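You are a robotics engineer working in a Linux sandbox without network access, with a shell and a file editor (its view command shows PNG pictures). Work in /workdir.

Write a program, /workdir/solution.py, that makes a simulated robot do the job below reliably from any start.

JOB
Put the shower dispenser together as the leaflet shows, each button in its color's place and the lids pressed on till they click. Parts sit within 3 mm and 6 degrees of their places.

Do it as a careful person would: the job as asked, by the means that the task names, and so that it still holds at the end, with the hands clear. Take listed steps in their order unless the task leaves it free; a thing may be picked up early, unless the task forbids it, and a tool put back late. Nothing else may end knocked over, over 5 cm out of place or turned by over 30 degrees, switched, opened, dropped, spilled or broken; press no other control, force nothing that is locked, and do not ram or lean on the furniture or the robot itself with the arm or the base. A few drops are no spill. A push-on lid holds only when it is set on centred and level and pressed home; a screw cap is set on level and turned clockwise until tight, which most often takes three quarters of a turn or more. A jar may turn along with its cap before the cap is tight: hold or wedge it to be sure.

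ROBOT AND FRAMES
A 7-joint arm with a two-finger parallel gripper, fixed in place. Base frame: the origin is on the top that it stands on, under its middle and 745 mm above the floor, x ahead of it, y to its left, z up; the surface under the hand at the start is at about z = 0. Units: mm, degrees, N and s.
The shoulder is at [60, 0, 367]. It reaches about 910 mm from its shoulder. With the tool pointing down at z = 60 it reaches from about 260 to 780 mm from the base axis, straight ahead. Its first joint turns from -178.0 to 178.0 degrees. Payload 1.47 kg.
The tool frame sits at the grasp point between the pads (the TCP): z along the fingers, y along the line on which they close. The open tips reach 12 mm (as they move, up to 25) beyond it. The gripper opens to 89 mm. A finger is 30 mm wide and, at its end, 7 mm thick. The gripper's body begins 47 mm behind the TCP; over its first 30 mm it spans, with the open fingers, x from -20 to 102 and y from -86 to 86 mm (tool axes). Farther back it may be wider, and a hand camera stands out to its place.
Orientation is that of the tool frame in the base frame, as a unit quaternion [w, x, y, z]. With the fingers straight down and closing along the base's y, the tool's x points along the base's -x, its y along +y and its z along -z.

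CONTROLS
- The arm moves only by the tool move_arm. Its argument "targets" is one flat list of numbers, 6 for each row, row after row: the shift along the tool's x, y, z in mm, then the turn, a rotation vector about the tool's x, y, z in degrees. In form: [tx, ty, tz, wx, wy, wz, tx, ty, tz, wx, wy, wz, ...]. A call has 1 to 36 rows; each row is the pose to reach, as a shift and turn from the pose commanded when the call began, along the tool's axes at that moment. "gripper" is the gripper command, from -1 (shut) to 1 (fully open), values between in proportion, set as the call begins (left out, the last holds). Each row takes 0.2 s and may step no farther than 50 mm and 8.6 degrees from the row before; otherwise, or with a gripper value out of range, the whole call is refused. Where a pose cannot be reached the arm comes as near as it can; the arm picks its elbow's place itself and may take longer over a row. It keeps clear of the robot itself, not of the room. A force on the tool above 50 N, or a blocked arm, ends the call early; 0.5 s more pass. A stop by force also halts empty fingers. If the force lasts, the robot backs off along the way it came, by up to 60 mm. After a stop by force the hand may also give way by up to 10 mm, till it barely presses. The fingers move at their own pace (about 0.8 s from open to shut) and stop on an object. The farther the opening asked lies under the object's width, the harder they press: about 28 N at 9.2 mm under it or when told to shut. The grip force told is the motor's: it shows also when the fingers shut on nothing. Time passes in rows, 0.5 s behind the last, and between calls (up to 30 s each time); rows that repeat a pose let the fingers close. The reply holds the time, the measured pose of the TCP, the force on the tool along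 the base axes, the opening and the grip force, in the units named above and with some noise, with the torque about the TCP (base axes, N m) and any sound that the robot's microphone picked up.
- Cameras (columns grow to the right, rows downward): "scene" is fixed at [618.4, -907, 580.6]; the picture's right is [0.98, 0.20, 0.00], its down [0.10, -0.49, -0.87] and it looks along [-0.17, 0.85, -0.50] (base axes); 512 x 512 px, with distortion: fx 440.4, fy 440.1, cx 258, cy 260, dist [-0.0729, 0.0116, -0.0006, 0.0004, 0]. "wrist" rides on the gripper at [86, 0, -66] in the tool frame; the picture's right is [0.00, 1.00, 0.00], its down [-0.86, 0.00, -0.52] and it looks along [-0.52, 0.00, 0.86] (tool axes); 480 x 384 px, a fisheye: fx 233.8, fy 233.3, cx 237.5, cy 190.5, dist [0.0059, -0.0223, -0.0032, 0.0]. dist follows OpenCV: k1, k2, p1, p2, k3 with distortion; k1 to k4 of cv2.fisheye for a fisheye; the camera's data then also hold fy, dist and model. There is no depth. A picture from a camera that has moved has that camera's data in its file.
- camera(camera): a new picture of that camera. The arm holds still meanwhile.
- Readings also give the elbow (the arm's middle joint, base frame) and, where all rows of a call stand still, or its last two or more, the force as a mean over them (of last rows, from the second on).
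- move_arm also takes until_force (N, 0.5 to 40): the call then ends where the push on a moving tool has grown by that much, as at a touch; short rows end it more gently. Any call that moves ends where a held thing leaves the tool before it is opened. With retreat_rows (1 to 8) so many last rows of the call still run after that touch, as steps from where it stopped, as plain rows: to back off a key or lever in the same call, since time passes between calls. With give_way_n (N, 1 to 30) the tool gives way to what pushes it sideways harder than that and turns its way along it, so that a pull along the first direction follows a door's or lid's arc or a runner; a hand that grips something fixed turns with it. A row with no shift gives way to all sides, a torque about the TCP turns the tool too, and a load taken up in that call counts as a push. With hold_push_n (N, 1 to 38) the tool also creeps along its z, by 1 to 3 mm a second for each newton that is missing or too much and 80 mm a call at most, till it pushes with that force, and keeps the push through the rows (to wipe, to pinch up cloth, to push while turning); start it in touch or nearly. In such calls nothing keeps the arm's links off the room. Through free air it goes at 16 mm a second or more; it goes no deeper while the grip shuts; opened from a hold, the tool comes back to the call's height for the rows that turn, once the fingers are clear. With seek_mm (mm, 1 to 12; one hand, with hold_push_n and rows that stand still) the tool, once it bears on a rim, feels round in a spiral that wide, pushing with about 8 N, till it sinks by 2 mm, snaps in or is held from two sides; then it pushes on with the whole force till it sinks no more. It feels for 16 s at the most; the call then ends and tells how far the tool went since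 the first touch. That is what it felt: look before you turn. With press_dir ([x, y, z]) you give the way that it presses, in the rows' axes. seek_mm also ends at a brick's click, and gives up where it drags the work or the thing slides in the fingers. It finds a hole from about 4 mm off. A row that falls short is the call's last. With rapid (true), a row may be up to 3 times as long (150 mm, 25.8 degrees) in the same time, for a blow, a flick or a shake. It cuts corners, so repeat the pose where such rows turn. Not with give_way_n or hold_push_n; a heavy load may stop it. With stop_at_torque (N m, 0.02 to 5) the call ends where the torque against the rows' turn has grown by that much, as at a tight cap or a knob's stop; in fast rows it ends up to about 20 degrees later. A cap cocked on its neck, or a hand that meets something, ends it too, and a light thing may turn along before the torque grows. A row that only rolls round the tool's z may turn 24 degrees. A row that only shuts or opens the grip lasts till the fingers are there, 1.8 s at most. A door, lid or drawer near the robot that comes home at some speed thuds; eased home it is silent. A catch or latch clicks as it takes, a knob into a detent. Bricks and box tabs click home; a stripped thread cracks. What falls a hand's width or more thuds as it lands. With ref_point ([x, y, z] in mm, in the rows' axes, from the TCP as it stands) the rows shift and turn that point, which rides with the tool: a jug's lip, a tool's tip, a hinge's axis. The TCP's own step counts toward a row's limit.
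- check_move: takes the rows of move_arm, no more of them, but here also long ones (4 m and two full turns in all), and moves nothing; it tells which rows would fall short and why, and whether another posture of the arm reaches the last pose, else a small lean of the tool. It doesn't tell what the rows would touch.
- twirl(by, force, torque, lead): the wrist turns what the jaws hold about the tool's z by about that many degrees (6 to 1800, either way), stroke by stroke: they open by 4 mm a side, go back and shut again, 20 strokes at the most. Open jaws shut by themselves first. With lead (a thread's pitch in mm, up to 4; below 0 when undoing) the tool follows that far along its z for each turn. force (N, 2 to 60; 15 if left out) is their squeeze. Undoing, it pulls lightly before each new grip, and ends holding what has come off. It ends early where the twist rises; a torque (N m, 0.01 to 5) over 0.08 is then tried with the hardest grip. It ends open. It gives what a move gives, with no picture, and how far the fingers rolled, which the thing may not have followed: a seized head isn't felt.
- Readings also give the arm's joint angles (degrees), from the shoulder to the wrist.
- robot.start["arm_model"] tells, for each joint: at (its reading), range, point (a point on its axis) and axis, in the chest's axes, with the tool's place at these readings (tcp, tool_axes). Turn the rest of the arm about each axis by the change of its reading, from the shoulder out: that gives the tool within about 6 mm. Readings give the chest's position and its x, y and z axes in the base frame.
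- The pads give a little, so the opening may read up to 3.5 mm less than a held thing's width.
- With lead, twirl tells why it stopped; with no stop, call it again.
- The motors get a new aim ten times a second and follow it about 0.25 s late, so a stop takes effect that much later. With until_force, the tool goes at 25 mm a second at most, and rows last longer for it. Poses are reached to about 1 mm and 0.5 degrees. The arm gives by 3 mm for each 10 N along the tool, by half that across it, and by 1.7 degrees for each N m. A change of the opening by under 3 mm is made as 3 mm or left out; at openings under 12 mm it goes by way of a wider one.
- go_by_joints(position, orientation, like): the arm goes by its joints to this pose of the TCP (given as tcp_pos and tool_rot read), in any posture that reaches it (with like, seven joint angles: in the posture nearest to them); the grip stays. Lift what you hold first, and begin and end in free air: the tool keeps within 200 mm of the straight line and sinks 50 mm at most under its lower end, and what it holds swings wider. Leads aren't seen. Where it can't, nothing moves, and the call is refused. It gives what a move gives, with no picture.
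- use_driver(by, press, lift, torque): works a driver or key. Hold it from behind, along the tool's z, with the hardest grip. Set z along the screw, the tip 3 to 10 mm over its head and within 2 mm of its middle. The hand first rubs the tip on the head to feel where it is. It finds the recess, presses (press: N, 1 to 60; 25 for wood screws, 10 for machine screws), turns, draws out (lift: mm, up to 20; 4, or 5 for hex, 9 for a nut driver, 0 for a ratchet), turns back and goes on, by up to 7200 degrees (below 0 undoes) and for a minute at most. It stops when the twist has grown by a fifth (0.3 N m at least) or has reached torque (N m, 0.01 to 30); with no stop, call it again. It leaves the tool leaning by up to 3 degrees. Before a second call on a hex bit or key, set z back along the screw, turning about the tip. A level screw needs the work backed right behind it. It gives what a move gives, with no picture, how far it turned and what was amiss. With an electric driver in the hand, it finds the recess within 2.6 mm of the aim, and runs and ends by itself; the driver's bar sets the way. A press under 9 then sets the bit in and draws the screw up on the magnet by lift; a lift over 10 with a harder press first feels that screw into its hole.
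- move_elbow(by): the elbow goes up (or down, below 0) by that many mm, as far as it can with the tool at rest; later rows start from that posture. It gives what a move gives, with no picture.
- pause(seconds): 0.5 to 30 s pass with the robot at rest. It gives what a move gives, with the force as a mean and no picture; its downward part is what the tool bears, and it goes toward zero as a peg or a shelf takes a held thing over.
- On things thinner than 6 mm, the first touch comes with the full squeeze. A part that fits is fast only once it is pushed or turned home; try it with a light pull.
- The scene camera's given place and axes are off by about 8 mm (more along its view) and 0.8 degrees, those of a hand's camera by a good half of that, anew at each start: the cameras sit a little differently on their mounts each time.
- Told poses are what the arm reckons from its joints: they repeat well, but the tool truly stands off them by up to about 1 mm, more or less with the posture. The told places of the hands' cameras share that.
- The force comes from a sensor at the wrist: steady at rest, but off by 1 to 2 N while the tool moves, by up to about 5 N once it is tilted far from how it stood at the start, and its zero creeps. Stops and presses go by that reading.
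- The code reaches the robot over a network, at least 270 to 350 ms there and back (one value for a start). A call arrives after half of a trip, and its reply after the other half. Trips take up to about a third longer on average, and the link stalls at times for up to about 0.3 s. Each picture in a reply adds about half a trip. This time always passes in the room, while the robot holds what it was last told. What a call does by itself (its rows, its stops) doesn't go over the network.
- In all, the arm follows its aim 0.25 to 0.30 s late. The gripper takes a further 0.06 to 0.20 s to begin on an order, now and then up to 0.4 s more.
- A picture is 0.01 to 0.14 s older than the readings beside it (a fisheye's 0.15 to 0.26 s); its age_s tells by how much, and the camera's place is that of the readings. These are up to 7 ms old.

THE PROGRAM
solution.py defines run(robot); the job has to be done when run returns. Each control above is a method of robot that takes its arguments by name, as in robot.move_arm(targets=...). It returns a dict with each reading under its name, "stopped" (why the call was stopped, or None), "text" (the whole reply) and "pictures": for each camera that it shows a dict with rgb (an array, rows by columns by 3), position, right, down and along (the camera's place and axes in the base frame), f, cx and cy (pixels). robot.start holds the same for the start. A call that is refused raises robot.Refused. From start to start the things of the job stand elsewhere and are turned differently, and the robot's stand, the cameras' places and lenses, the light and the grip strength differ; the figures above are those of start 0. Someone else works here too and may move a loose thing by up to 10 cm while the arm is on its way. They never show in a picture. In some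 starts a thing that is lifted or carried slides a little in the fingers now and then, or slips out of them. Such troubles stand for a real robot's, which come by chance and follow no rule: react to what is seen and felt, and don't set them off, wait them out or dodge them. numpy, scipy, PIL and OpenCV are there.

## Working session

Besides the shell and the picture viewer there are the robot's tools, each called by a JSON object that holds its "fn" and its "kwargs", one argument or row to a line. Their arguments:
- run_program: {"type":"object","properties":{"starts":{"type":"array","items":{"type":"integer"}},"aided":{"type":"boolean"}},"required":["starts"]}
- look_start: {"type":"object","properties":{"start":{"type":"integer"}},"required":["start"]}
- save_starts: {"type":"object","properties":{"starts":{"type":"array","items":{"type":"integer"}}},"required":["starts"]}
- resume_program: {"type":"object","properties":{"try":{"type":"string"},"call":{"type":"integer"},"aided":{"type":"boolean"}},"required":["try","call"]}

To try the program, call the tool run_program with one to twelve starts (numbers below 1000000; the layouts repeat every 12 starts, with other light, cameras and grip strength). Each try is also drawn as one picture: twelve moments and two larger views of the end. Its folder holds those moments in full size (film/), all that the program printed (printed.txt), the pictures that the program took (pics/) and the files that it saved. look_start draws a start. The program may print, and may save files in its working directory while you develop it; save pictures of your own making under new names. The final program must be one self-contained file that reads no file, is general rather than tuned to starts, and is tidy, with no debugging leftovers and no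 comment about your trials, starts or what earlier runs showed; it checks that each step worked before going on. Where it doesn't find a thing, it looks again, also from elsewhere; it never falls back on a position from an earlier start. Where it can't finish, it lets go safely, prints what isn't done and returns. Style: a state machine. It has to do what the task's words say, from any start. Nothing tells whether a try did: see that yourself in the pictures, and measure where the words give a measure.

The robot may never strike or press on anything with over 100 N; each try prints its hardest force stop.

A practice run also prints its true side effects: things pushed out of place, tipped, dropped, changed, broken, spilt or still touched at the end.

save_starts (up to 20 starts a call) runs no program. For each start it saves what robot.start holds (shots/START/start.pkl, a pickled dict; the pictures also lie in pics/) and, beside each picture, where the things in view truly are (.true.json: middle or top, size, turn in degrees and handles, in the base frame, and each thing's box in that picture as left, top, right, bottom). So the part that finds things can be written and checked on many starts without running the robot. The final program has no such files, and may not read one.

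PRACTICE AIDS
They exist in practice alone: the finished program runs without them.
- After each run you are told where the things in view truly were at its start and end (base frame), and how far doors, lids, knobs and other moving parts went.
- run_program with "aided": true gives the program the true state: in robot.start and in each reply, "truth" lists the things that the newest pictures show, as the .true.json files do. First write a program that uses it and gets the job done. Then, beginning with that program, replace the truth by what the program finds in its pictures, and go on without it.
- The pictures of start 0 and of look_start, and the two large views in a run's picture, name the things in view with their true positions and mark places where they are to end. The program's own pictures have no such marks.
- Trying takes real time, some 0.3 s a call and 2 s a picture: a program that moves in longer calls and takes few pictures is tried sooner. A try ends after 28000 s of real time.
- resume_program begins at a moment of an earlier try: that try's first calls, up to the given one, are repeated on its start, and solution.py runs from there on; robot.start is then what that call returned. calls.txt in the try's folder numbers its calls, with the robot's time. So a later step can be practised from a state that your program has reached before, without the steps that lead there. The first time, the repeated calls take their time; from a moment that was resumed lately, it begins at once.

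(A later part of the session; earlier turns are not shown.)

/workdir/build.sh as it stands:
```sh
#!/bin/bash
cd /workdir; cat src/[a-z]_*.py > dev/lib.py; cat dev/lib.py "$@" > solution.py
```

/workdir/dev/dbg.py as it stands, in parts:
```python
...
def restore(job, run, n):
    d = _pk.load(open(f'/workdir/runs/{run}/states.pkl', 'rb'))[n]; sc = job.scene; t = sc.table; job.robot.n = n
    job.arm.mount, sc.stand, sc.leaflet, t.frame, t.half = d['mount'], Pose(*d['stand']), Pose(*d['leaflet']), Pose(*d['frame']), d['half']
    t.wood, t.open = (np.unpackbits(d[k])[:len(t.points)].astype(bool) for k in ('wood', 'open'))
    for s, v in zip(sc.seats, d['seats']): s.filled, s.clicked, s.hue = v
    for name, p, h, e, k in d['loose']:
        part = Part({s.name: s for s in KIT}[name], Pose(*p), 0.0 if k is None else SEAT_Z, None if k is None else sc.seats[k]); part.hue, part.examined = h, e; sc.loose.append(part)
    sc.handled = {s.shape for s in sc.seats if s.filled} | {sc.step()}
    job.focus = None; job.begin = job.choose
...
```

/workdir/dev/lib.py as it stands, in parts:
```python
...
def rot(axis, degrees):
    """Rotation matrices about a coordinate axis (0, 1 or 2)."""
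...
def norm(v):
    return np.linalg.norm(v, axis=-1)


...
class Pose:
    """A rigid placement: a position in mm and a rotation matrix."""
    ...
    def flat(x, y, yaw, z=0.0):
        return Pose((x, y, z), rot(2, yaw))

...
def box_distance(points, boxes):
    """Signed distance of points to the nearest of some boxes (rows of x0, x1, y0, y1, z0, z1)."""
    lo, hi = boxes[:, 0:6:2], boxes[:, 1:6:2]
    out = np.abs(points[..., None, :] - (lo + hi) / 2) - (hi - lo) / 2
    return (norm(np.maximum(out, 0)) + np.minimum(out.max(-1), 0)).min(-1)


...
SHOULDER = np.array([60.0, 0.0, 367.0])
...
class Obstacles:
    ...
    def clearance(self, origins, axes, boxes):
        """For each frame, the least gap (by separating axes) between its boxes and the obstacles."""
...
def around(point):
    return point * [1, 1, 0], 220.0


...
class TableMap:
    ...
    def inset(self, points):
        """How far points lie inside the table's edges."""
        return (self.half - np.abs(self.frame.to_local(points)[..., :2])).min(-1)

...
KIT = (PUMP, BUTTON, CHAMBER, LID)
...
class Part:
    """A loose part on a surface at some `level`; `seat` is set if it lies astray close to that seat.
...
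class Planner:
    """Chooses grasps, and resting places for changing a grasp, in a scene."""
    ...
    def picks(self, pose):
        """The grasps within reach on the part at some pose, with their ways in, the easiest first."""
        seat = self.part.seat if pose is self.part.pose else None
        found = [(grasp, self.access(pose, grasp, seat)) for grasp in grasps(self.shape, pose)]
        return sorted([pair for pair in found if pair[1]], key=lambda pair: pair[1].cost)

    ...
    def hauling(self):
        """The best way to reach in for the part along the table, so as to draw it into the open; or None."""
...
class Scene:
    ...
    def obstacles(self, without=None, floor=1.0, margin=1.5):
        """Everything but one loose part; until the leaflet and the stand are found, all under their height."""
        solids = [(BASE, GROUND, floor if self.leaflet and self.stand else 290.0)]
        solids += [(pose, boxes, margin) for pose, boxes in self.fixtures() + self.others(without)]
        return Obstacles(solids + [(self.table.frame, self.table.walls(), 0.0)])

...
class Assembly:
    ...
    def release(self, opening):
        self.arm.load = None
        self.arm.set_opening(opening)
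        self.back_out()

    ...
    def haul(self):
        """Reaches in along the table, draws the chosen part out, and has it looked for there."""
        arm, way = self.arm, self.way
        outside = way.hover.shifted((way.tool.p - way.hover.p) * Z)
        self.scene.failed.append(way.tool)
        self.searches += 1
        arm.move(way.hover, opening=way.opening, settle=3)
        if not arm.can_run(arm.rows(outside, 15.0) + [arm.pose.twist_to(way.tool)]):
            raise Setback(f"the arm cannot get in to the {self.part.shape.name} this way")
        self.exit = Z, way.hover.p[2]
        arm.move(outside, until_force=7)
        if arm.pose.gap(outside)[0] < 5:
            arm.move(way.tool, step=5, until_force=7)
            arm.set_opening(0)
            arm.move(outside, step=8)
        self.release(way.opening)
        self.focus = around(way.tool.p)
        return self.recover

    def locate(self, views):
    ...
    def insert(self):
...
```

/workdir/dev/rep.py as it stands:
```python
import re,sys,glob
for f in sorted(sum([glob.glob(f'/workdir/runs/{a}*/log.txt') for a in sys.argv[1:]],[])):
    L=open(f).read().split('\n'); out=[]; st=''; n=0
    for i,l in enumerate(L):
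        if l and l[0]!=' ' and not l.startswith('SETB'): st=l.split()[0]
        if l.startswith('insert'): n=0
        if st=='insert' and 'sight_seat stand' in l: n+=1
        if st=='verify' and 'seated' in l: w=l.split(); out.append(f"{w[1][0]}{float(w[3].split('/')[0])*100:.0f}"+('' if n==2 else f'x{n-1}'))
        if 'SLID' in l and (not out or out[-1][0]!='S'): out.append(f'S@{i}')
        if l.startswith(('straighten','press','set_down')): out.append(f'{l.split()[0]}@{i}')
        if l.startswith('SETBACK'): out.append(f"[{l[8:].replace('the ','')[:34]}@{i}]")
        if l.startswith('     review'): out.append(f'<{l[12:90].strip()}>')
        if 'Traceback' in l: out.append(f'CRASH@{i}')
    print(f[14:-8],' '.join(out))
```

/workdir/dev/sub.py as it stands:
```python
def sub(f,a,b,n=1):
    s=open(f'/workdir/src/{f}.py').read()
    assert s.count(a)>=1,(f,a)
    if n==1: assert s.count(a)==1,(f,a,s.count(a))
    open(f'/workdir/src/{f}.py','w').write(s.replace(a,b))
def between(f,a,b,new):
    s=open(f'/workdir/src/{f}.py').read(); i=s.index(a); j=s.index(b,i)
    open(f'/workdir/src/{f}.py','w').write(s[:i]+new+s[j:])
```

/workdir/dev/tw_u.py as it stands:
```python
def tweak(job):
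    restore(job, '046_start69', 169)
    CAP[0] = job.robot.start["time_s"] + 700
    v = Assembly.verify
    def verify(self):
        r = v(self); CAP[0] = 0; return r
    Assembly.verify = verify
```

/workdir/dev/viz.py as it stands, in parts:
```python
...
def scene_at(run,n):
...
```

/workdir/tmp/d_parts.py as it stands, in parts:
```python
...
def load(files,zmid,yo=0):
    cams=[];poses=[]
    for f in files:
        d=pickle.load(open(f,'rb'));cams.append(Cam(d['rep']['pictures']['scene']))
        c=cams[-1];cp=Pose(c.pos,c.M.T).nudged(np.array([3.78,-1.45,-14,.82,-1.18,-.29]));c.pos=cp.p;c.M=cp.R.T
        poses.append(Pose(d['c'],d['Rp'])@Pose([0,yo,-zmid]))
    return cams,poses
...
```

{"fn": "resume_program", "kwargs": {
  "try": "046_start69",
  "call": 169
}}

```text
start 69: the program ran to its end; ended at 1104 s after 206 calls; force stops 0; side effects: none; picture: runs/047_start69/film.png
truly, at the start (base frame, mm): dispenser stand middle [338.0, 213.0, 61.0], turned -86.0 degrees; pump middle [159.0, 208.0, 21.0], turned 11.0 degrees; orange button middle [-14.0, 229.0, 15.0], turned 179.0 degrees; soap chamber middle [540.0, 50.0, 45.0], turned -144.0 degrees; pump middle [45.0, 277.0, 21.0], turned 176.0 degrees; purple button middle [144.0, 287.0, 15.0], turned -11.0 degrees; soap chamber middle [575.0, 458.0, 45.0], turned -94.0 degrees; pump middle [-79.0, 288.0, 21.0], turned 171.0 degrees; green button middle [196.0, 370.0, 15.0], turned 79.0 degrees; soap chamber middle [534.0, 300.0, 45.0], turned -53.0 degrees; chamber lid middle [374.0, 414.0, 11.0], turned -8.0 degrees; chamber lid middle [718.0, 281.0, 11.0], turned -10.0 degrees; chamber lid middle [798.0, 388.0, 11.0], turned -35.0 degrees; leaflet middle [91.0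, 534.0, 133.0], turned 1.0 degrees
truly, at the end (base frame, mm): dispenser stand middle [338.0, 213.0, 61.0], turned -86.0 degrees; pump middle [95.0, 314.0, 21.0], turned 14.0 degrees; orange button middle [600.0, 180.0, 15.0], turned 90.0 degrees; soap chamber middle [540.0, 50.0, 45.0], turned -144.0 degrees; pump middle [331.0, 291.0, 71.0], turned -86.0 degrees; purple button middle [640.0, -20.0, 15.0], turned -90.0 degrees; soap chamber middle [575.0, 458.0, 45.0], turned -94.0 degrees; pump middle [337.0, 213.0, 71.0], turned -85.0 degrees; green button middle [196.0, 370.0, 15.0], turned 79.0 degrees; soap chamber middle [534.0, 300.0, 45.0], turned -53.0 degrees; chamber lid middle [374.0, 414.0, 11.0], turned -8.0 degrees; chamber lid middle [718.0, 281.0, 11.0], turned -10.0 degrees; chamber lid middle [798.0, 388.0, 11.0], turned -35.0 degrees
Setback: no pump was found within reach.
Not done: right pump, left button, middle button, right button, left chamber, middle chamber, right chamber, left lid, middle lid, right lid.
```

```bash
cd /workdir && grep -n -v "^   #" runs/047_start69/log.txt | cut -c1-300 | sed -n 1,130p
```

```text
1:   state 169
2:choose t=0  
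3:free t=0  
4:SETBACK no pump was found within reach
5:recover t=0  
8:survey t=476  
34:     unmoved stand agree 0.80/1518 at [337.7 213.4   0.2] rot [0.1 0. ] yaw -85.5
35:inspect t=520  
42:     refit_stand stand agree 0.77/832 at [337.6 213.1   0. ] rot [0. 0.] yaw -85.5
43:     parts [('chamber', 575, 458, -93), ('lid', 800, 388, 55), ('chamber', 534, 300, -53), ('lid', 718, 282, 81), ('chamber', 540, 51, -144), ('lid', 374, 414, 82), ('button', -15, 228, 179), ('button', 144, 288, 169), ('button', 195, 370, 79)] missing 1
44:     seated pump agree 0.71/381 at [344.  291.8  49.9] rot [-0.5 -0.1] yaw -85.8
45:     seated pump agree 0.72/407 at [350.2 214.1  49.9] rot [-0.5 -0.2] yaw -85.2
46:     seated pump agree 0.27/389 at [356.3 135.4  50.1] rot [-0.1 -0.3] yaw -85.6
47:     review xx.......... []
48:find_parts t=534  
49:     parts [('chamber', 575, 458, -93), ('lid', 800, 388, 55), ('chamber', 534, 300, -53), ('lid', 718, 282, 81), ('chamber', 540, 51, -144), ('lid', 374, 414, 82), ('button', -15, 228, 179), ('button', 144, 288, 169), ('button', 195, 370, 79)] missing 1
52:     parts [('chamber', 575, 458, -93), ('lid', 800, 388, 55), ('chamber', 534, 300, -52), ('lid', 718, 282, 81), ('chamber', 540, 50, -144), ('lid', 374, 414, 82), ('button', -15, 228, 179), ('button', 144, 288, -11), ('button', 196, 370, 79)] missing 1
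55:     parts [('chamber', 575, 458, -93), ('lid', 800, 388, 55), ('chamber', 534, 300, -52), ('lid', 718, 282, 81), ('chamber', 540, 50, -144), ('lid', 374, 415, 82), ('button', -15, 228, -1), ('button', 144, 288, 170), ('button', 196, 370, -101)] missing 1
58:     parts [('chamber', 575, 458, -93), ('lid', 800, 388, 55), ('chamber', 534, 300, -52), ('lid', 718, 282, 81), ('chamber', 540, 50, -144), ('lid', 374, 415, 82), ('button', -15, 228, -1), ('button', 144, 288, 170), ('button', 196, 370, -101)] missing 1
62:     parts [('chamber', 575, 458, -93), ('chamber', 534, 300, -52), ('lid', 798, 388, 55), ('chamber', 540, 50, -143), ('lid', 718, 282, 80), ('lid', 374, 415, 82), ('button', -15, 228, -1), ('button', 144, 288, 170), ('button', 196, 370, -101)] missing 1
67:     parts [('chamber', 575, 458, -93), ('chamber', 534, 300, -52), ('lid', 798, 388, 55), ('chamber', 540, 50, -143), ('lid', 718, 282, 80), ('lid', 374, 415, 82), ('button', -15, 228, -1), ('button', 144, 288, 170), ('button', 196, 370, -101)] missing 1
70:     parts [('chamber', 575, 458, -93), ('chamber', 534, 300, -52), ('lid', 798, 388, 55), ('chamber', 540, 50, -143), ('lid', 718, 282, 80), ('lid', 374, 415, 82), ('button', -15, 228, -1), ('button', 144, 288, 170), ('button', 196, 370, -101)] missing 1
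76:     parts [('chamber', 575, 458, -93), ('chamber', 534, 300, -52), ('lid', 798, 388, 55), ('chamber', 540, 50, -143), ('lid', 718, 282, 80), ('lid', 374, 415, 82), ('button', -15, 228, -1), ('button', 144, 288, 170), ('button', 196, 370, -101)] missing 1
80:     parts [('chamber', 575, 458, -93), ('pump', 69, 177, 52), ('chamber', 534, 300, -52), ('lid', 798, 388, 55), ('chamber', 540, 50, -143), ('lid', 718, 282, 80), ('lid', 374, 415, 82), ('button', -15, 228, -180), ('button', 195, 369, 79), ('button', 144, 287, -11)] missing 0
81:   state 225
82:choose t=730  
83:examine t=730 pump 
84:   state 225
85:choose t=730 pump 
86:free t=730 pump 
87:examine t=730 button 
93:   state 230
94:choose t=755 button 
95:free t=755 button 
100:pick t=765 button 
103:     locate button agree 0.87/85 at [-14.4 228.5   0.2] rot [ 0. -0.] yaw 179.0
106:     locate button agree 0.88/85 at [-14.3 228.7   0.3] rot [ 0. -0.] yaw 179.0
111:carry t=778 button 
112:put_aside t=778 button 
116:set_down t=787 button 
121:   state 251
122:choose t=798 button 
123:free t=798 button 
124:examine t=798 button 
130:   state 256
131:choose t=805 button 
132:free t=805 button 
135:pick t=812 button 
138:     locate button agree 0.92/100 at [143.8 287.2   0.2] rot [-0.  0.] yaw -10.2
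141:     locate button agree 0.91/100 at [143.8 287.1   0.2] rot [-0.  0.] yaw -10.3
146:carry t=824 button 
147:put_aside t=824 button 
152:set_down t=833 button 
157:   state 276
158:choose t=844 button 
159:free t=844 button 
162:haul t=851 pump 
170:recover t=873 pump 
173:survey t=875 pump 
181:     unmoved stand agree 0.84/849 at [337.8 213.6   0.1] rot [0.1 0. ] yaw -85.4
182:inspect t=886 pump 
189:     refit_stand stand agree 0.73/826 at [337.4 212.9   0. ] rot [0. 0.] yaw -85.5
190:     parts [('chamber', 575, 458, -93), ('pump', 69, 177, 52), ('chamber', 534, 300, -52), ('lid', 798, 388, 55), ('chamber', 540, 50, -143), ('lid', 718, 282, 80), ('lid', 374, 415, 82), ('button', 601, 180, 90), ('button', 640, -20, -90), ('button', 196, 370, 79)] missing 0
191:     seated pump agree 0.70/379 at [344.  291.6  49.9] rot [-0.1 -0.2] yaw -85.9
192:     seated pump agree 0.71/407 at [350.  213.9  50. ] rot [-0.2 -0.2] yaw -85.0
193:     review xx.......... []
194:find_parts t=900 pump 
195:     parts [('chamber', 575, 458, -93), ('pump', 69, 177, 52), ('chamber', 534, 300, -52), ('lid', 798, 388, 55), ('chamber', 540, 50, -143), ('lid', 718, 282, 80), ('lid', 374, 415, 82), ('button', 601, 180, 90), ('button', 640, -20, -90), ('button', 196, 370, 79)] missing 0
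196:   state 301
197:choose t=900 pump 
198:free t=900 pump 
201:haul t=916 pump 
209:recover t=939 pump 
212:survey t=941 pump 
220:     unmoved stand agree 0.82/849 at [337.5 214.2   0.2] rot [0.1 0. ] yaw -85.5
221:inspect t=952 pump 
228:     refit_stand stand agree 0.76/827 at [337.7 213.1   0. ] rot [0. 0.] yaw -85.5
229:     parts [('chamber', 575, 458, -93), ('pump', 69, 177, 52), ('chamber', 534, 300, -52), ('lid', 798, 388, 55), ('chamber', 540, 50, -143), ('lid', 718, 282, 80), ('lid', 374, 415, 82), ('button', 601, 180, 90), ('button', 640, -20, -90), ('button', 196, 370, 80)] missing 0
230:     seated pump agree 0.71/383 at [344.1 291.9  50.2] rot [-0.4 -0. ] yaw -85.7
231:     seated pump agree 0.77/410 at [350.3 214.   50.3] rot [-0.2 -0.3] yaw -85.3
232:     review xx.......... []
233:find_parts t=966 pump 
234:     parts [('chamber', 575, 458, -93), ('pump', 69, 177, 52), ('chamber', 534, 300, -52), ('lid', 798, 388, 55), ('chamber', 540, 50, -143), ('lid', 718, 282, 80), ('lid', 374, 415, 82), ('button', 601, 180, 90), ('button', 640, -20, -90), ('button', 196, 370, 80)] missing 0
235:   state 326
236:choose t=966 pump 
237:free t=966 pump 
240:haul t=982 pump 
248:recover t=1005 pump 
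251:survey t=1007 pump 
257:     unmoved stand agree 0.82/568 at [337.5 214.    0.2] rot [-0.  0.] yaw -85.4
258:inspect t=1016 pump 
265:     refit_stand stand agree 0.76/827 at [337.6 213.    0. ] rot [0. 0.] yaw -85.5
266:     parts [('chamber', 575, 458, -93), ('pump', 69, 177, 52), ('chamber', 534, 300, -52), ('lid', 798, 388, 55), ('chamber', 540, 50, -143), ('lid', 718, 282, 80), ('lid', 374, 415, 82), ('button', 601, 180, 90), ('button', 640, -20, -90), ('button', 196, 371, -102)] missing 0
267:     seated pump agree 0.73/383 at [344.1 291.6  50. ] rot [-0.3 -0.4] yaw -86.0
268:     seated pump agree 0.76/410 at [350.3 214.   50.1] rot [-0.  -0.1] yaw -85.3
269:     review xx.......... []
270:find_parts t=1029 pump 
271:     parts [('chamber', 575, 458, -93), ('pump', 69, 177, 52), ('chamber', 534, 300, -52), ('lid', 798, 388, 55), ('chamber', 540, 50, -143), ('lid', 718, 282, 80), ('lid', 374, 415, 82), ('button', 601, 180, 90), ('button', 640, -20, -90), ('button', 196, 371, -102)] missing 0
272:   state 349
273:choose t=1029 pump 
274:free t=1029 pump 
277:haul t=1046 pump 
285:recover t=1068 pump 
288:survey t=1070 pump 
296:     unmoved stand agree 0.84/846 at [337.8 213.7   0.1] rot [ 0.1 -0. ] yaw -85.4
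297:inspect t=1081 pump 
304:     refit_stand stand agree 0.74/828 at [337.5 213.1   0. ] rot [0. 0.] yaw -85.5
305:     parts [('chamber', 575, 458, -93), ('pump', 69, 177, 52), ('chamber', 534, 300, -52), ('lid', 798, 388, 55), ('chamber', 540, 50, -143), ('lid', 718, 282, 80), ('lid', 374, 415, 82), ('button', 601, 180, 90), ('button', 640, -20, -90), ('button', 196, 370, 79)] missing 0
306:     seated pump agree 0.72/381 at [343.9 292.   50.1] rot [-0.4  0. ] yaw -85.7
307:     seated pump agree 0.73/410 at [349.9 214.1  50.2] rot [-0.4 -0.2] yaw -85.1
308:     review xx.......... []
309:find_parts t=1095 pump 
310:     parts [('chamber', 575, 458, -93), ('pump', 69, 177, 52), ('chamber', 534, 300, -52), ('lid', 798, 388, 55), ('chamber', 540, 50, -143), ('lid', 718, 282, 80), ('lid', 374, 415, 82), ('button', 601, 180, 90), ('button', 640, -20, -90), ('button', 196, 370, 79)] missing 0
311:   state 374
312:choose t=1095 pump 
313:free t=1095 pump 
314:withdraw t=1095 pump 
316:mount [2.91, 0.85, -4.89, -0.27, 0.55, -0.14, 0.41]
```

```bash
cd /workdir && sed -n '159,170p;198,209p;237,248p;274,285p' runs/047_start69/log.txt | cut -c1-170; python3 - <<'EOF'
import sys; sys.path.insert(0,'dev')
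from sub import *
sub('k_job','''        self.release(way.opening)
        self.focus = around(way.tool.p)
''','''        self.release(way.opening)
        self.scene.loose.remove(self.part)
        self.focus = around(way.tool.p)
''')
EOF
sed -i "s/restore(job, '046_start69', 169)/restore(job, '047_start69', 276)/" dev/tw_u.py; ./build.sh dev/dbg.py dev/tw_u.py; grep -n "^ *27[4-8]" runs/047_start69/calls.txt | cut -c1-150
```

```text
free t=844 button 
   #277 849s go_by_joints  -> [318.5 357.5 248.6] F[-0.1 -0.6  0.7] w59.9  q [34, 25, 24, 99, -8, 88, -111]
   #278 851s go_by_joints  -> [ 90.9 283.2 152.2] F[-0.3 -0.3  1.2] w59.9  q [46, 40, 37, 113, -12, 95, -161]
haul t=851 pump 
   #279 852s move_arm {'gripper': 0.8777238917824637} -> [ 92.7 283.1 152.3] F[-0.2 -0.2  1.2] w83.2 
   #281 858s move_arm {'until_force': 7} -> [ 90.3 282.4  31.2] F[-0.1 -0.5  1.4] w83.2 
   #282 863s move_arm {'until_force': 7} -> [ 73.6 205.5  32.2] F[-0.1 -0.1  1.1] w83.2 
   #283 865s move_arm {'gripper': -1.0} -> [ 73.6 205.6  32.4] F[-0.1 -0.2  1.4] w48.1 
   #284 868s move_arm  -> [ 90.9 284.   32.5] F[ 0.3 -1.   4. ] w48.1 
   #285 871s move_arm {'gripper': 0.8777238917824637} -> [ 90.9 284.   32.5] F[-0.2 -0.6  1.1] w83.5 
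   #286 873s move_arm  -> [ 90.  283.5 151.2] F[-0.3 -0.5  1. ] w83.5 
recover t=873 pump 
free t=900 pump 
   #302 912s go_by_joints  -> [ 56.1 307.5 197.9] F[ 0.  -0.6  1.1] w88.7  q [33, 13, 45, 131, 10, 74, -29]
   #303 916s go_by_joints  -> [ 91.7 283.1 151.9] F[-0.2 -0.1  1.2] w88.7  q [46, 41, 37, 112, -12, 95, -161]
haul t=916 pump 
   #304 918s move_arm {'gripper': 0.8777238917824637} -> [ 91.6 283.1 151.9] F[-0.2 -0.4  1.3] w83.5 
   #306 924s move_arm {'until_force': 7} -> [ 90.9 283.3  32.1] F[-0.1 -0.3  1.3] w83.5 
   #307 928s move_arm {'until_force': 7} -> [ 73.3 205.6  32. ] F[-0.1 -0.2  1. ] w83.5 
   #308 931s move_arm {'gripper': -1.0} -> [ 73.5 205.7  32.7] F[-0.3 -0.3  1.6] w40.3 
   #309 934s move_arm  -> [ 91.2 283.1  32.5] F[ 0.  -1.5  5.3] w40.0 
   #310 937s move_arm {'gripper': 0.8777238917824637} -> [ 91.1 283.3  32.6] F[ 0.  -0.3  1.3] w83.2 
   #311 939s move_arm  -> [ 92.1 282.7 150.4] F[-0.2 -0.3  1.1] w83.2 
recover t=939 pump 
free t=966 pump 
   #327 979s go_by_joints  -> [265.1 354.9 296.4] F[ 0.3 -0.3  1.2] w88.7  q [48, 0, 15, 120, -6, 72, -26]
   #328 982s go_by_joints  -> [ 91.9 283.7 152.1] F[-0.1 -0.1  1.2] w88.7  q [46, 40, 37, 113, -12, 95, -161]
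haul t=982 pump 
   #329 984s move_arm {'gripper': 0.8777238917824637} -> [ 91.2 282.5 151.9] F[-0.3  0.   1.4] w84.1 
   #331 990s move_arm {'until_force': 7} -> [ 91.4 283.2  32. ] F[-0.4 -0.2  1.3] w84.1 
   #332 994s move_arm {'until_force': 7} -> [ 73.2 205.5  32.4] F[-0.2 -0.3  1.1] w84.1 
   #333 997s move_arm {'gripper': -1.0} -> [ 73.3 205.6  32.6] F[-0.1 -0.3  1.2] w40.0 
   #334 1000s move_arm  -> [ 90.3 282.3  32.6] F[-0.7 -1.1  5.3] w39.6 
   #335 1003s move_arm {'gripper': 0.8777238917824637} -> [ 90.3 282.6  32.6] F[-0.2 -0.3  1. ] w83.2 
   #336 1005s move_arm  -> [ 90.8 282.4 151.1] F[-0.1 -0.1  1. ] w83.2 
recover t=1005 pump 
free t=1029 pump 
   #350 1043s go_by_joints  -> [ 71.5 372.8 224.1] F[-0.2 -0.2  1. ] w88.7  q [57, 17, 33, 116, -8, 81, -69]
   #351 1046s go_by_joints  -> [ 91.9 282.9 151.6] F[-0.3  0.   1.1] w88.7  q [46, 41, 37, 112, -12, 95, -161]
haul t=1046 pump 
   #352 1047s move_arm {'gripper': 0.8777238917824637} -> [ 90.7 283.4 152.7] F[-0.3 -0.1  1.1] w84.1 
   #354 1054s move_arm {'until_force': 7} -> [ 92.1 283.2  31.2] F[-0.1 -0.3  1.2] w84.1 
   #355 1058s move_arm {'until_force': 7} -> [ 73.  205.8  32.4] F[-0.2  0.2  1.2] w84.1 
   #356 1060s move_arm {'gripper': -1.0} -> [ 73.1 205.8  32.6] F[-0.2 -0.2  1.3] w40.0 
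   #357 1064s move_arm  -> [ 91.3 282.8  32.6] F[-0.2 -1.5  5.6] w40.0 
   #358 1066s move_arm {'gripper': 0.8777238917824637} -> [ 91.1 283.5  32.7] F[-0.3 -0.2  1.2] w84.1 
   #359 1068s move_arm  -> [ 90.8 283.7 150.7] F[-0.2  0.1  1.1] w84.1 
recover t=1068 pump 
274:274 840.0 s move_arm
275:275 842.2 s move_arm
276:276 844.3 s move_arm
277:277 848.6 s go_by_joints
278:278 850.6 s go_by_joints
```

{"fn": "resume_program", "kwargs": {
  "try": "047_start69",
  "call": 276
}}

```text
start 69: the program ran to its end; ended at 1022 s after 88 calls; force stops 0; side effects: none; picture: runs/048_start69/film.png
truly, at the start (base frame, mm): dispenser stand middle [338.0, 213.0, 61.0], turned -86.0 degrees; pump middle [159.0, 208.0, 21.0], turned 11.0 degrees; orange button middle [-14.0, 229.0, 15.0], turned 179.0 degrees; soap chamber middle [540.0, 50.0, 45.0], turned -144.0 degrees; pump middle [45.0, 277.0, 21.0], turned 176.0 degrees; purple button middle [144.0, 287.0, 15.0], turned -11.0 degrees; soap chamber middle [575.0, 458.0, 45.0], turned -94.0 degrees; pump middle [-79.0, 288.0, 21.0], turned 171.0 degrees; green button middle [196.0, 370.0, 15.0], turned 79.0 degrees; soap chamber middle [534.0, 300.0, 45.0], turned -53.0 degrees; chamber lid middle [374.0, 414.0, 11.0], turned -8.0 degrees; chamber lid middle [718.0, 281.0, 11.0], turned -10.0 degrees; chamber lid middle [798.0, 388.0, 11.0], turned -35.0 degrees; leaflet middle [91.0, 534.0, 133.0], turned 1.0 degrees
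truly, at the end (base frame, mm): dispenser stand middle [338.0, 213.0, 61.0], turned -86.0 degrees; pump middle [342.0, 136.0, 71.0], turned -86.0 degrees; orange button middle [600.0, 180.0, 15.0], turned 90.0 degrees; soap chamber middle [540.0, 50.0, 45.0], turned -144.0 degrees; pump middle [331.0, 291.0, 71.0], turned -86.0 degrees; purple button middle [640.0, -20.0, 15.0], turned -90.0 degrees; soap chamber middle [575.0, 458.0, 45.0], turned -94.0 degrees; pump middle [337.0, 213.0, 71.0], turned -85.0 degrees; green button middle [196.0, 370.0, 15.0], turned 79.0 degrees; soap chamber middle [534.0, 300.0, 45.0], turned -53.0 degrees; chamber lid middle [374.0, 414.0, 11.0], turned -8.0 degrees; chamber lid middle [718.0, 281.0, 11.0], turned -10.0 degrees; chamber lid middle [798.0, 388.0, 11.0], turned -35.0 degrees
CAPPED
```

```bash
cd /workdir && cat dev/lay.py; ls runs | grep -E "^04[4-6]" | tr '\n' ' '
```

```text
from viz import *
LY=pickle.load(open('/workdir/dev/layouts.pkl','rb'))
FLOOR=np.array([[-3000,3000,-3000,3000,-100,0.]])
def layout(s):
    d=LY[s]; t=TableMap(); t.frame=Pose(*d['frame']); t.half=d['half']; E=Pose(*d['easel'])
    th=[(x['name'],*truth_pose(x)) for x in d['things']]
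    stand=[p for n,k,p in th if k is STAND][0]; parts=[x for x in th if x[1] is not STAND]
    fixed=[(BASE,MOUNT,3),(t.frame,t.walls(),0),(E,EASEL,8),(E@LEAFLET_ON_EASEL,LEAFLET.bulk,8),(stand,STAND.bulk,1)]
    return t,E,stand,parts,fixed
def scene_from(e,s):
    sc=Scene(); t=layout(s%12)[0]; sc.table.frame,sc.table.half=t.frame,t.half
    sc.stand=Pose(*e['stand']); sc.leaflet=Pose(*e['leaflet']); sc.loose=[Part(SHAPES[n],Pose(*p)) for n,p in e['loose']]
    for seat,f in zip(sc.seats,e['filled']): seat.filled=f
    return sc
044_start57 044_start58 044_start59 044_start60 044_start61 044_start62 045_start63 045_start64 045_start65 045_start66 045_start67 045_start68 046_start69 046_start70 046_start71 046_start72 046_start73 046_start74 
```

```bash
cd /workdir && ./build.sh dev/dbg.py && cd dev && cat > t89.py <<'EOF'
from viz import *
import sys
rng=np.random.default_rng(int(sys.argv[1])); t0=time.time(); from collections import Counter; C=Counter()
runs=[f'044_start{k}' for k in range(57,63)]+[f'045_start{k}' for k in range(63,69)]
S={}
while time.time()-t0<500:
    run=runs[rng.integers(12)]
    if run not in S:
        n=min(pickle.load(open(f'/workdir/runs/{run}/states.pkl','rb'))); S[run]=scene_at(run,n); S[run].all=[(p.shape,p.pose,p.hue) for p in S[run].loose]
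    sc=S[run]; k=rng.integers(12); shape,pose,h=sc.all[k]
    sc.loose=[]
    for j,(s,p,hh) in enumerate(sc.all):
        if j!=k and KIT.index(s)>=KIT.index(shape): q=Part(s,p); q.hue=hh; sc.loose.append(q)
    for s in sc.seats: s.filled=KIT.index(s.shape)<KIT.index(shape)
    a,d=rng.uniform(0,360),rng.uniform(60,100)
    new=Pose.flat(*(pose.p+rot(2,a)@X*d)[:2],pose.yaw+rng.uniform(-45,45))
    if sc.table.inset(new.p)<40 or sc.obstacles(floor=-50).clearance(new.p[None],new.R[None],shape.bulk)[0]<5: continue
    part=Part(shape,new); part.hue=h; sc.loose.append(part)
    pl=Planner(sc,part,1.5)
    if pl.picks(new): C['pick']+=1; continue
    if pl.hauling(): C['haul']+=1; r='haul'
    else:
        sc.loose=[part]; pl=Planner(sc,part,1.5)
        r='clear+pick' if pl.picks(new) else 'clear+haul' if pl.hauling() else 'NONE'; C[r]+=1
    if r=='NONE': print(int(run[-2:])%12,shape.name,new.p[:2].round(),round(new.yaw),r,'reach',round(norm(new.p[:2]-SHOULDER[:2])),'inset',round(sc.table.inset(new.p)),'mount',box_distance(new.p+85*Z*0,np.array([[-137,138,-131,216,-500,500.]])).round())
print(C)
EOF
export OMP_NUM_THREADS=1; (python3 t89.py 0 > ../tmp/o0 & python3 t89.py 1 > ../tmp/o1; wait); sort -n ../tmp/o0 ../tmp/o1
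```

```text
Counter({'pick': 749, 'haul': 16, 'clear+haul': 14, 'NONE': 14, 'clear+pick': 2})
Counter({'pick': 761, 'NONE': 21, 'haul': 15, 'clear+haul': 7, 'clear+pick': 5})
1 chamber [921.  55.] 58 NONE reach 863 inset 99 mount 783.0
1 chamber [949.  67.] 42 NONE reach 891 inset 72 mount 811.0
1 chamber [950.  98.] 49 NONE reach 895 inset 71 mount 812.0
1 chamber [958. 110.] 80 NONE reach 905 inset 63 mount 820.0
1 chamber [958. 138.] 85 NONE reach 909 inset 63 mount 820.0
1 pump [ 82. 147.] 61 NONE reach 148 inset 280 mount -56.0
1 pump [ 92. 163.] 73 NONE reach 166 inset 296 mount -46.0
2 button [114. -74.] 81 NONE reach 92 inset 344 mount -24.0
2 chamber [ 257. -857.] -14 NONE reach 880 inset 108 mount 736.0
2 chamber [ 292. -869.] -19 NONE reach 899 inset 96 mount 754.0
2 chamber [ 294. -870.] -59 NONE reach 900 inset 95 mount 755.0
3 chamber [ 872. -365.] 106 NONE reach 891 inset 41 mount 771.0
3 chamber [ 875. -300.] 124 NONE reach 868 inset 85 mount 756.0
5 button [184. 467.] -97 NONE reach 483 inset 190 mount 255.0
5 button [225. 467.] -79 NONE reach 495 inset 191 mount 266.0
7 button [326. 832.] -23 NONE reach 874 inset 238 mount 644.0
7 button [346. 831.] -92 NONE reach 879 inset 239 mount 649.0
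7 button [378. 842.] -15 NONE reach 900 inset 228 mount 670.0
7 button [384. 827.] -47 NONE reach 888 inset 243 mount 659.0
9 button [ 11. 160.] 166 NONE reach 167 inset 286 mount -56.0
9 button [-20. 134.] 174 NONE reach 156 inset 255 mount -82.0
9 button [-60. 151.] -158 NONE reach 193 inset 215 mount -65.0
9 lid [797. 473.] 37 NONE reach 876 inset 182 mount 708.0
9 lid [826. 462.] 75 NONE reach 894 inset 193 mount 730.0
9 lid [834. 456.] 71 NONE reach 898 inset 191 mount 736.0
9 lid [864. 355.] 58 NONE reach 879 inset 161 mount 740.0
9 lid [870. 376.] 76 NONE reach 893 inset 155 mount 749.0
9 lid [876. 354.] 50 NONE reach 890 inset 149 mount 751.0
9 lid [880. 332.] 96 NONE reach 885 inset 145 mount 751.0
9 lid [880. 364.] 37 NONE reach 898 inset 145 mount 757.0
9 pump [113. 156.] 37 NONE reach 165 inset 296 mount -25.0
10 button [-106.  136.] 38 NONE reach 215 inset 269 mount -31.0
10 button [-87. 180.] 47 NONE reach 232 inset 288 mount -36.0
10 button [-98. 160.] 96 NONE reach 225 inset 277 mount -39.0
11 pump [-24. 158.] 150 NONE reach 179 inset 256 mount -58.0
```

{"fn": "run_program", "kwargs": {
  "starts": [75,76,77,78,79,80]
}}

```text
start 75: the program ran to its end; ended at 1186 s after 679 calls; force stops 0; side effects: none; picture: runs/049_start75/film.png
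truly, at the start (base frame, mm): dispenser stand middle [360.0, -45.0, 61.0], turned -57.0 degrees; pump middle [186.0, 195.0, 21.0], turned -111.0 degrees; orange button middle [139.0, 335.0, 15.0], turned -64.0 degrees; soap chamber middle [527.0, 114.0, 45.0], turned -17.0 degrees; pump middle [95.0, 280.0, 21.0], turned -104.0 degrees; purple button middle [459.0, 53.0, 15.0], turned -91.0 degrees; soap chamber middle [799.0, -299.0, 45.0], turned 128.0 degrees; pump middle [275.0, 134.0, 21.0], turned 24.0 degrees; green button middle [166.0, 367.0, 15.0], turned -51.0 degrees; soap chamber middle [588.0, -165.0, 45.0], turned 134.0 degrees; chamber lid middle [675.0, -227.0, 11.0], turned 44.0 degrees; chamber lid middle [465.0, -217.0, 11.0], turned 151.0 degrees; chamber lid middle [612.0, -471.0, 11.0], turned 149.0 degrees; leaflet middle [348.0, 412.0, 133.0], turned -45.0 degrees
truly, at the end (base frame, mm): dispenser stand middle [360.0, -45.0, 61.0], turned -57.0 degrees; pump middle [359.0, -47.0, 71.0], turned -57.0 degrees; orange button middle [289.0, 1.0, 72.0], turned -57.0 degrees; soap chamber middle [417.0, -102.0, 129.0], turned -57.0 degrees; pump middle [317.0, 19.0, 71.0], turned -57.0 degrees; purple button middle [331.0, -65.0, 72.0], turned -57.0 degrees; soap chamber middle [333.0, 29.0, 129.0], turned -57.0 degrees; pump middle [401.0, -112.0, 71.0], turned -57.0 degrees; green button middle [373.0, -130.0, 72.0], turned -57.0 degrees; soap chamber middle [375.0, -37.0, 129.0], turned -57.0 degrees; chamber lid middle [371.0, -39.0, 178.0], turned -147.0 degrees; chamber lid middle [413.0, -105.0, 178.0], turned 123.0 degrees; chamber lid middle [329.0, 26.0, 178.0], turned -57.0 degrees
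The dispenser is put together.

start 76: the program ran to its end; ended at 991 s after 633 calls; force stops 0; side effects: none; picture: runs/049_start76/film.png
truly, at the start (base frame, mm): dispenser stand middle [456.0, 61.0, 61.0], turned 45.0 degrees; pump middle [249.0, 5.0, 21.0], turned -67.0 degrees; orange button middle [138.0, 368.0, 15.0], turned -26.0 degrees; soap chamber middle [577.0, -32.0, 45.0], turned 75.0 degrees; pump middle [278.0, -88.0, 21.0], turned -40.0 degrees; purple button middle [242.0, 291.0, 15.0], turned 152.0 degrees; soap chamber middle [715.0, -128.0, 45.0], turned -66.0 degrees; pump middle [329.0, 146.0, 21.0], turned 73.0 degrees; green button middle [80.0, 421.0, 15.0], turned -80.0 degrees; soap chamber middle [477.0, -174.0, 45.0], turned -4.0 degrees; chamber lid middle [382.0, -309.0, 11.0], turned -37.0 degrees; chamber lid middle [470.0, -401.0, 11.0], turned -19.0 degrees; chamber lid middle [751.0, -267.0, 11.0], turned 30.0 degrees
truly, at the end (base frame, mm): dispenser stand middle [456.0, 61.0, 61.0], turned 45.0 degrees; pump middle [457.0, 59.0, 71.0], turned 45.0 degrees; orange button middle [426.0, -20.0, 72.0], turned 45.0 degrees; soap chamber middle [500.0, 128.0, 129.0], turned 45.0 degrees; pump middle [402.0, 4.0, 71.0], turned 45.0 degrees; purple button middle [481.0, 36.0, 72.0], turned 45.0 degrees; soap chamber middle [444.0, 73.0, 129.0], turned 45.0 degrees; pump middle [513.0, 114.0, 71.0], turned 45.0 degrees; green button middle [536.0, 91.0, 72.0], turned 45.0 degrees; soap chamber middle [389.0, 18.0, 129.0], turned 45.0 degrees; chamber lid middle [503.0, 125.0, 178.0], turned 45.0 degrees; chamber lid middle [448.0, 70.0, 178.0], turned 45.0 degrees; chamber lid middle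 [392.0, 15.0, 178.0], turned 135.0 degrees; leaflet middle [335.0, 419.0, 133.0], turned -44.0 degrees
The dispenser is put together.

start 77: the program ran to its end; ended at 1128 s after 648 calls; force stops 0; side effects: none; picture: runs/049_start77/film.png
truly, at the start (base frame, mm): dispenser stand middle [287.0, 301.0, 61.0], turned 88.0 degrees; pump middle [230.0, 106.0, 21.0], turned 7.0 degrees; orange button middle [130.0, 315.0, 15.0], turned 148.0 degrees; soap chamber middle [570.0, 506.0, 45.0], turned -50.0 degrees; pump middle [-184.0, 304.0, 21.0], turned 11.0 degrees; soap chamber middle [543.0, 362.0, 45.0], turned -61.0 degrees; green button middle [165.0, 398.0, 15.0], turned -95.0 degrees; soap chamber middle [594.0, 221.0, 45.0], turned -142.0 degrees; chamber lid middle [452.0, 3.0, 11.0], turned -52.0 degrees; chamber lid middle [356.0, 55.0, 11.0], turned 171.0 degrees; chamber lid middle [419.0, 193.0, 11.0], turned -132.0 degrees
truly, at the end (base frame, mm): dispenser stand middle [287.0, 301.0, 61.0], turned 88.0 degrees; pump middle [292.0, 379.0, 71.0], turned 88.0 degrees; orange button middle [319.0, 222.0, 72.0], turned 88.0 degrees; soap chamber middle [271.0, 302.0, 129.0], turned 88.0 degrees; pump middle [286.0, 223.0, 71.0], turned 88.0 degrees; purple button middle [323.0, 299.0, 72.0], turned 88.0 degrees; soap chamber middle [274.0, 380.0, 129.0], turned 88.0 degrees; pump middle [290.0, 301.0, 71.0], turned 88.0 degrees; green button middle [326.0, 377.0, 72.0], turned 88.0 degrees; soap chamber middle [267.0, 224.0, 129.0], turned 87.0 degrees; chamber lid middle [279.0, 379.0, 178.0], turned 87.0 degrees; chamber lid middle [272.0, 223.0, 178.0], turned -93.0 degrees; chamber lid middle [276.0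, 301.0, 178.0], turned -92.0 degrees
The dispenser is put together.

start 78: the program ran to its end; ended at 1098 s after 670 calls; force stops 0; side effects: none; picture: runs/049_start78/film.png
truly, at the start (base frame, mm): dispenser stand middle [346.0, -238.0, 61.0], turned 93.0 degrees; pump middle [186.0, -70.0, 21.0], turned -91.0 degrees; orange button middle [330.0, -7.0, 15.0], turned -133.0 degrees; soap chamber middle [398.0, -424.0, 45.0], turned -32.0 degrees; pump middle [268.0, 192.0, 21.0], turned -141.0 degrees; purple button middle [237.0, -286.0, 15.0], turned 129.0 degrees; soap chamber middle [226.0, -714.0, 45.0], turned 79.0 degrees; pump middle [249.0, 112.0, 21.0], turned -90.0 degrees; green button middle [391.0, 164.0, 15.0], turned -98.0 degrees; soap chamber middle [214.0, -602.0, 45.0], turned -135.0 degrees; chamber lid middle [124.0, -225.0, 11.0], turned 157.0 degrees; chamber lid middle [176.0, -479.0, 11.0], turned 84.0 degrees; chamber lid middle [171.0, -381.0, 11.0], turned 81.0 degrees; leaflet middle [545.0, -29.0, 133.0], turned -91.0 degrees
truly, at the end (base frame, mm): dispenser stand middle [346.0, -238.0, 61.0], turned 93.0 degrees; pump middle [353.0, -316.0, 71.0], turned 93.0 degrees; orange button middle [386.0, -315.0, 72.0], turned 93.0 degrees; soap chamber middle [334.0, -318.0, 129.0], turned 93.0 degrees; pump middle [344.0, -161.0, 71.0], turned 93.0 degrees; purple button middle [382.0, -236.0, 72.0], turned 93.0 degrees; soap chamber middle [330.0, -240.0, 129.0], turned 93.0 degrees; pump middle [348.0, -239.0, 71.0], turned 93.0 degrees; green button middle [377.0, -159.0, 73.0], turned 93.0 degrees; soap chamber middle [326.0, -161.0, 129.0], turned 93.0 degrees; chamber lid middle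 [339.0, -317.0, 178.0], turned -87.0 degrees; chamber lid middle [330.0, -161.0, 178.0], turned 93.0 degrees; chamber lid middle [335.0, -239.0, 178.0], turned -177.0 degrees; leaflet middle [545.0, -29.0, 133.0], turned -91.0 degrees
Setback: the arm cannot get down to the pump this way.
The dispenser is put together.

start 79: the program ran to its end; ended at 1315 s after 762 calls; force stops 0; side effects: none; picture: runs/049_start79/film.png
truly, at the start (base frame, mm): dispenser stand middle [199.0, 452.0, 61.0], turned -96.0 degrees; pump middle [213.0, 616.0, 21.0], turned -87.0 degrees; orange button middle [334.0, 759.0, 15.0], turned -49.0 degrees; soap chamber middle [279.0, 242.0, 45.0], turned 90.0 degrees; pump middle [316.0, 687.0, 21.0], turned -93.0 degrees; purple button middle [368.0, 420.0, 15.0], turned -9.0 degrees; soap chamber middle [429.0, 272.0, 45.0], turned 101.0 degrees; pump middle [350.0, 531.0, 21.0], turned -179.0 degrees; green button middle [328.0, 606.0, 15.0], turned -22.0 degrees; soap chamber middle [472.0, 59.0, 45.0], turned -47.0 degrees; chamber lid middle [383.0, 169.0, 11.0], turned -162.0 degrees; chamber lid middle [175.0, 130.0, 11.0], turned -22.0 degrees; chamber lid middle [361.0, 58.0, 11.0], turned -98.0 degrees
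truly, at the end (base frame, mm): dispenser stand middle [199.0, 452.0, 61.0], turned -96.0 degrees; pump middle [205.0, 530.0, 71.0], turned -96.0 degrees; orange button middle [172.0, 533.0, 72.0], turned -96.0 degrees; soap chamber middle [224.0, 528.0, 129.0], turned -96.0 degrees; pump middle [190.0, 375.0, 71.0], turned -96.0 degrees; purple button middle [165.0, 456.0, 72.0], turned -96.0 degrees; soap chamber middle [209.0, 373.0, 129.0], turned -96.0 degrees; pump middle [198.0, 452.0, 71.0], turned -96.0 degrees; green button middle [156.0, 379.0, 72.0], turned -96.0 degrees; soap chamber middle [216.0, 451.0, 129.0], turned -96.0 degrees; chamber lid middle [211.0, 452.0, 178.0], turned 175.0 degrees; chamber lid middle [219.0, 529.0, 178.0], turned 174.0 degrees; chamber lid middle [204.0, 373.0, 178.0], turned 175.0 degrees
Setback: the left button does not show in its place.
Setback: the button slipped out of the fingers.
Setback: the lid slipped out of the fingers.
The dispenser is put together.

start 80: the program ran to its end; ended at 1121 s after 671 calls; force stops 0; side effects: none; picture: runs/049_start80/film.png
truly, at the start (base frame, mm): dispenser stand middle [226.0, -195.0, 61.0], turned -87.0 degrees; pump middle [355.0, 52.0, 21.0], turned 33.0 degrees; orange button middle [367.0, -48.0, 15.0], turned -141.0 degrees; soap chamber middle [464.0, -504.0, 45.0], turned -111.0 degrees; pump middle [363.0, -163.0, 21.0], turned 177.0 degrees; purple button middle [193.0, 189.0, 15.0], turned -12.0 degrees; soap chamber middle [375.0, -311.0, 45.0], turned -172.0 degrees; pump middle [379.0, 249.0, 21.0], turned 176.0 degrees; green button middle [244.0, 97.0, 15.0], turned 58.0 degrees; soap chamber middle [359.0, -404.0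, 45.0], turned -137.0 degrees; chamber lid middle [184.0, -434.0, 11.0], turned 134.0 degrees; chamber lid middle [219.0, -693.0, 11.0], turned -39.0 degrees; chamber lid middle [149.0, -588.0, 11.0], turned -171.0 degrees
truly, at the end (base frame, mm): dispenser stand middle [226.0, -195.0, 61.0], turned -87.0 degrees; pump middle [225.0, -195.0, 71.0], turned -87.0 degrees; orange button middle [187.0, -119.0, 72.0], turned -87.0 degrees; soap chamber middle [240.0, -117.0, 129.0], turned -86.0 degrees; pump middle [228.0, -273.0, 71.0], turned -87.0 degrees; purple button middle [191.0, -197.0, 72.0], turned -87.0 degrees; soap chamber middle [247.0, -272.0, 129.0], turned -86.0 degrees; pump middle [221.0, -117.0, 71.0], turned -87.0 degrees; green button middle [195.0, -275.0, 72.0], turned -87.0 degrees; soap chamber middle [244.0, -194.0, 129.0], turned -87.0 degrees; chamber lid middle [242.0, -273.0, 178.0], turned 93.0 degrees; chamber lid middle [235.0, -117.0, 178.0], turned -87.0 degrees; chamber lid middle [239.0, -194.0, 178.0], turned 3.0 degrees
Setback: the chamber slipped out of the fingers.
The dispenser is put together.
```

```bash
cd /workdir && cp -r src dev/src_049 && python3 dev/rep.py 049; grep -n -B22 -A3 "SETBACK the left button does not" runs/049_start79/log.txt | cut -c1-190
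```

```text
049_start75 p75 p59 set_down@188 p57 <xxx......... []> set_down@285 b68 b90x3 b71 <xxxxxx...... []> c78 c71 c78 <xxxxxxxxx... []> l76 l79 set_down@878 l80 <xxxxxxxxxxxx []>
049_start76 p70x3 p74 p79 <xxx......... []> b77 S@360 b92 S@420 b95 <xxxxxx...... []> c82 S@562 c79 S@632 c77 <xxxxxxxxx... []> l93 set_down@763 l89 l89 <xxxxxxxxxxxx []>
049_start77 p70 p76 p88 <xxx......... []> b90x3 b96 b92 <xxxxxx...... []> c80 c56 c66 <xxxxxxxxx... []> l84 l88 l74 <xxxxxxxxxxxx []>
049_start78 [arm cannot get down to pump this w@61] set_down@82 p73x3 p73x3 p72 <xxx......... []> b81 b90 b81 <xxxxxx...... []> c77 c86 c69 <xxxxxxxxx... []> l56 l77 l84 <xxxxxxxxxxxx []>
049_start79 p73 p75 set_down@164 S@203 p80 <xxx......... []> b82 b95 S@390 b12 [left button does not show in its p@425] <xxx.xx...... []> set_down@474 [button slipped out of fingers@508] set_down@548 b84 <xxxxxx...... []> c93 S@727 c86 c82 <xxxxxxxxx... []> set_down@867 l90 [lid slipped out of fingers@965] <xxxxxxxxxx.. []> l83 l89 <xxxxxxxxxxxx []>
049_start80 p70x5 p65 p74 <xxx......... []> S@293 b89 b94x3 b93 <xxxxxx...... []> c81 [chamber slipped out of fingers@579] <xxxxxx..x... []> c85 c81 <xxxxxxxxx... []> l79 l80 l82 <xxxxxxxxxxxx []>
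404-   #271 468s move_arm  -> [150.3 534.9 114.2] F[-0.7  1.1 -0.4] w44.0 
405-   #272 469s move_arm  -> [150.3 534.9 112.4] F[-0.8  1.  -0.3] w44.0 
406-   #273 471s move_arm  -> [150.4 534.9 108.3] F[-0.7  0.6 -0.5] w44.0 
407-   #274 472s move_arm  -> [150.3 535.  104.9] F[-0.7  0.8 -0.5] w44.0 
408-   #275 474s move_arm  -> [150.3 535.  100.3] F[-0.5  0.6 -0.3] w44.0 
409-   #276 475s move_arm  -> [150.4 534.9  99.3] F[-0.6  0.8 -0.3] w44.0 
410-   #277 477s move_arm  -> [150.3 535.   97.2] F[-0.9  0.8 -0.3] w44.0 
411-   #278 478s move_arm  -> [150.3 535.   97.1] F[-0.8  0.7 -0.2] w44.0 
412-   #279 480s move_arm  -> [150.3 535.   97.1] F[-0.8  0.9 -0.1] w44.0 
413-ease_back t=480 button left button
414-   #280 481s move_arm  -> [151.3 535.4  97. ] F[-0.8  0.8 -0.1] w44.0 
415-   #281 483s move_arm  -> [152.7 534.8  97. ] F[-1.2  0.8  0.1] w44.0 
416-   #282 484s move_arm  -> [153.7 535.1  96.8] F[-0.9  0.8 -0.1] w44.0 
417-   #283 486s move_arm  -> [155.1 534.5  96.7] F[-0.8  1.  -0.3] w44.0 
418-   #284 487s move_arm  -> [155.9 534.9  96.7] F[-1.   1.  -0.3] w44.0 
419-   #285 489s move_arm  -> [156.2 534.5  96.7] F[-3.4  0.7 -0.5] w44.0 
420-   #286 490s move_arm  -> [156.1 534.5  96.7] F[-1.8  0.7 -0.6] w44.0 
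421-   #287 492s move_arm {'gripper': 0.34983127109111356} -> [156.1 534.5  96.7] F[-0.8  0.7 -0.4] w60.5 
422-   #288 494s move_arm  -> [155.9 534.3 167.3] F[-0.7  0.6 -0.2] w60.5 
423-verify t=494 button left button
424-   #289 look 62 ['verify', 'run']
425-     seated button agree 0.12/85 at [172.3 530.8  56.6] rot [0.  0.4] yaw -95.2
426:SETBACK the left button does not show in its place
427-recover t=494 button left button
428-   #290 497s move_arm {'gripper': 1.0} -> [155.9 534.2 166.8] F[-0.6  0.5 -0.2] w88.7 
429-   #291 look 63 ['recover', 'run']
```

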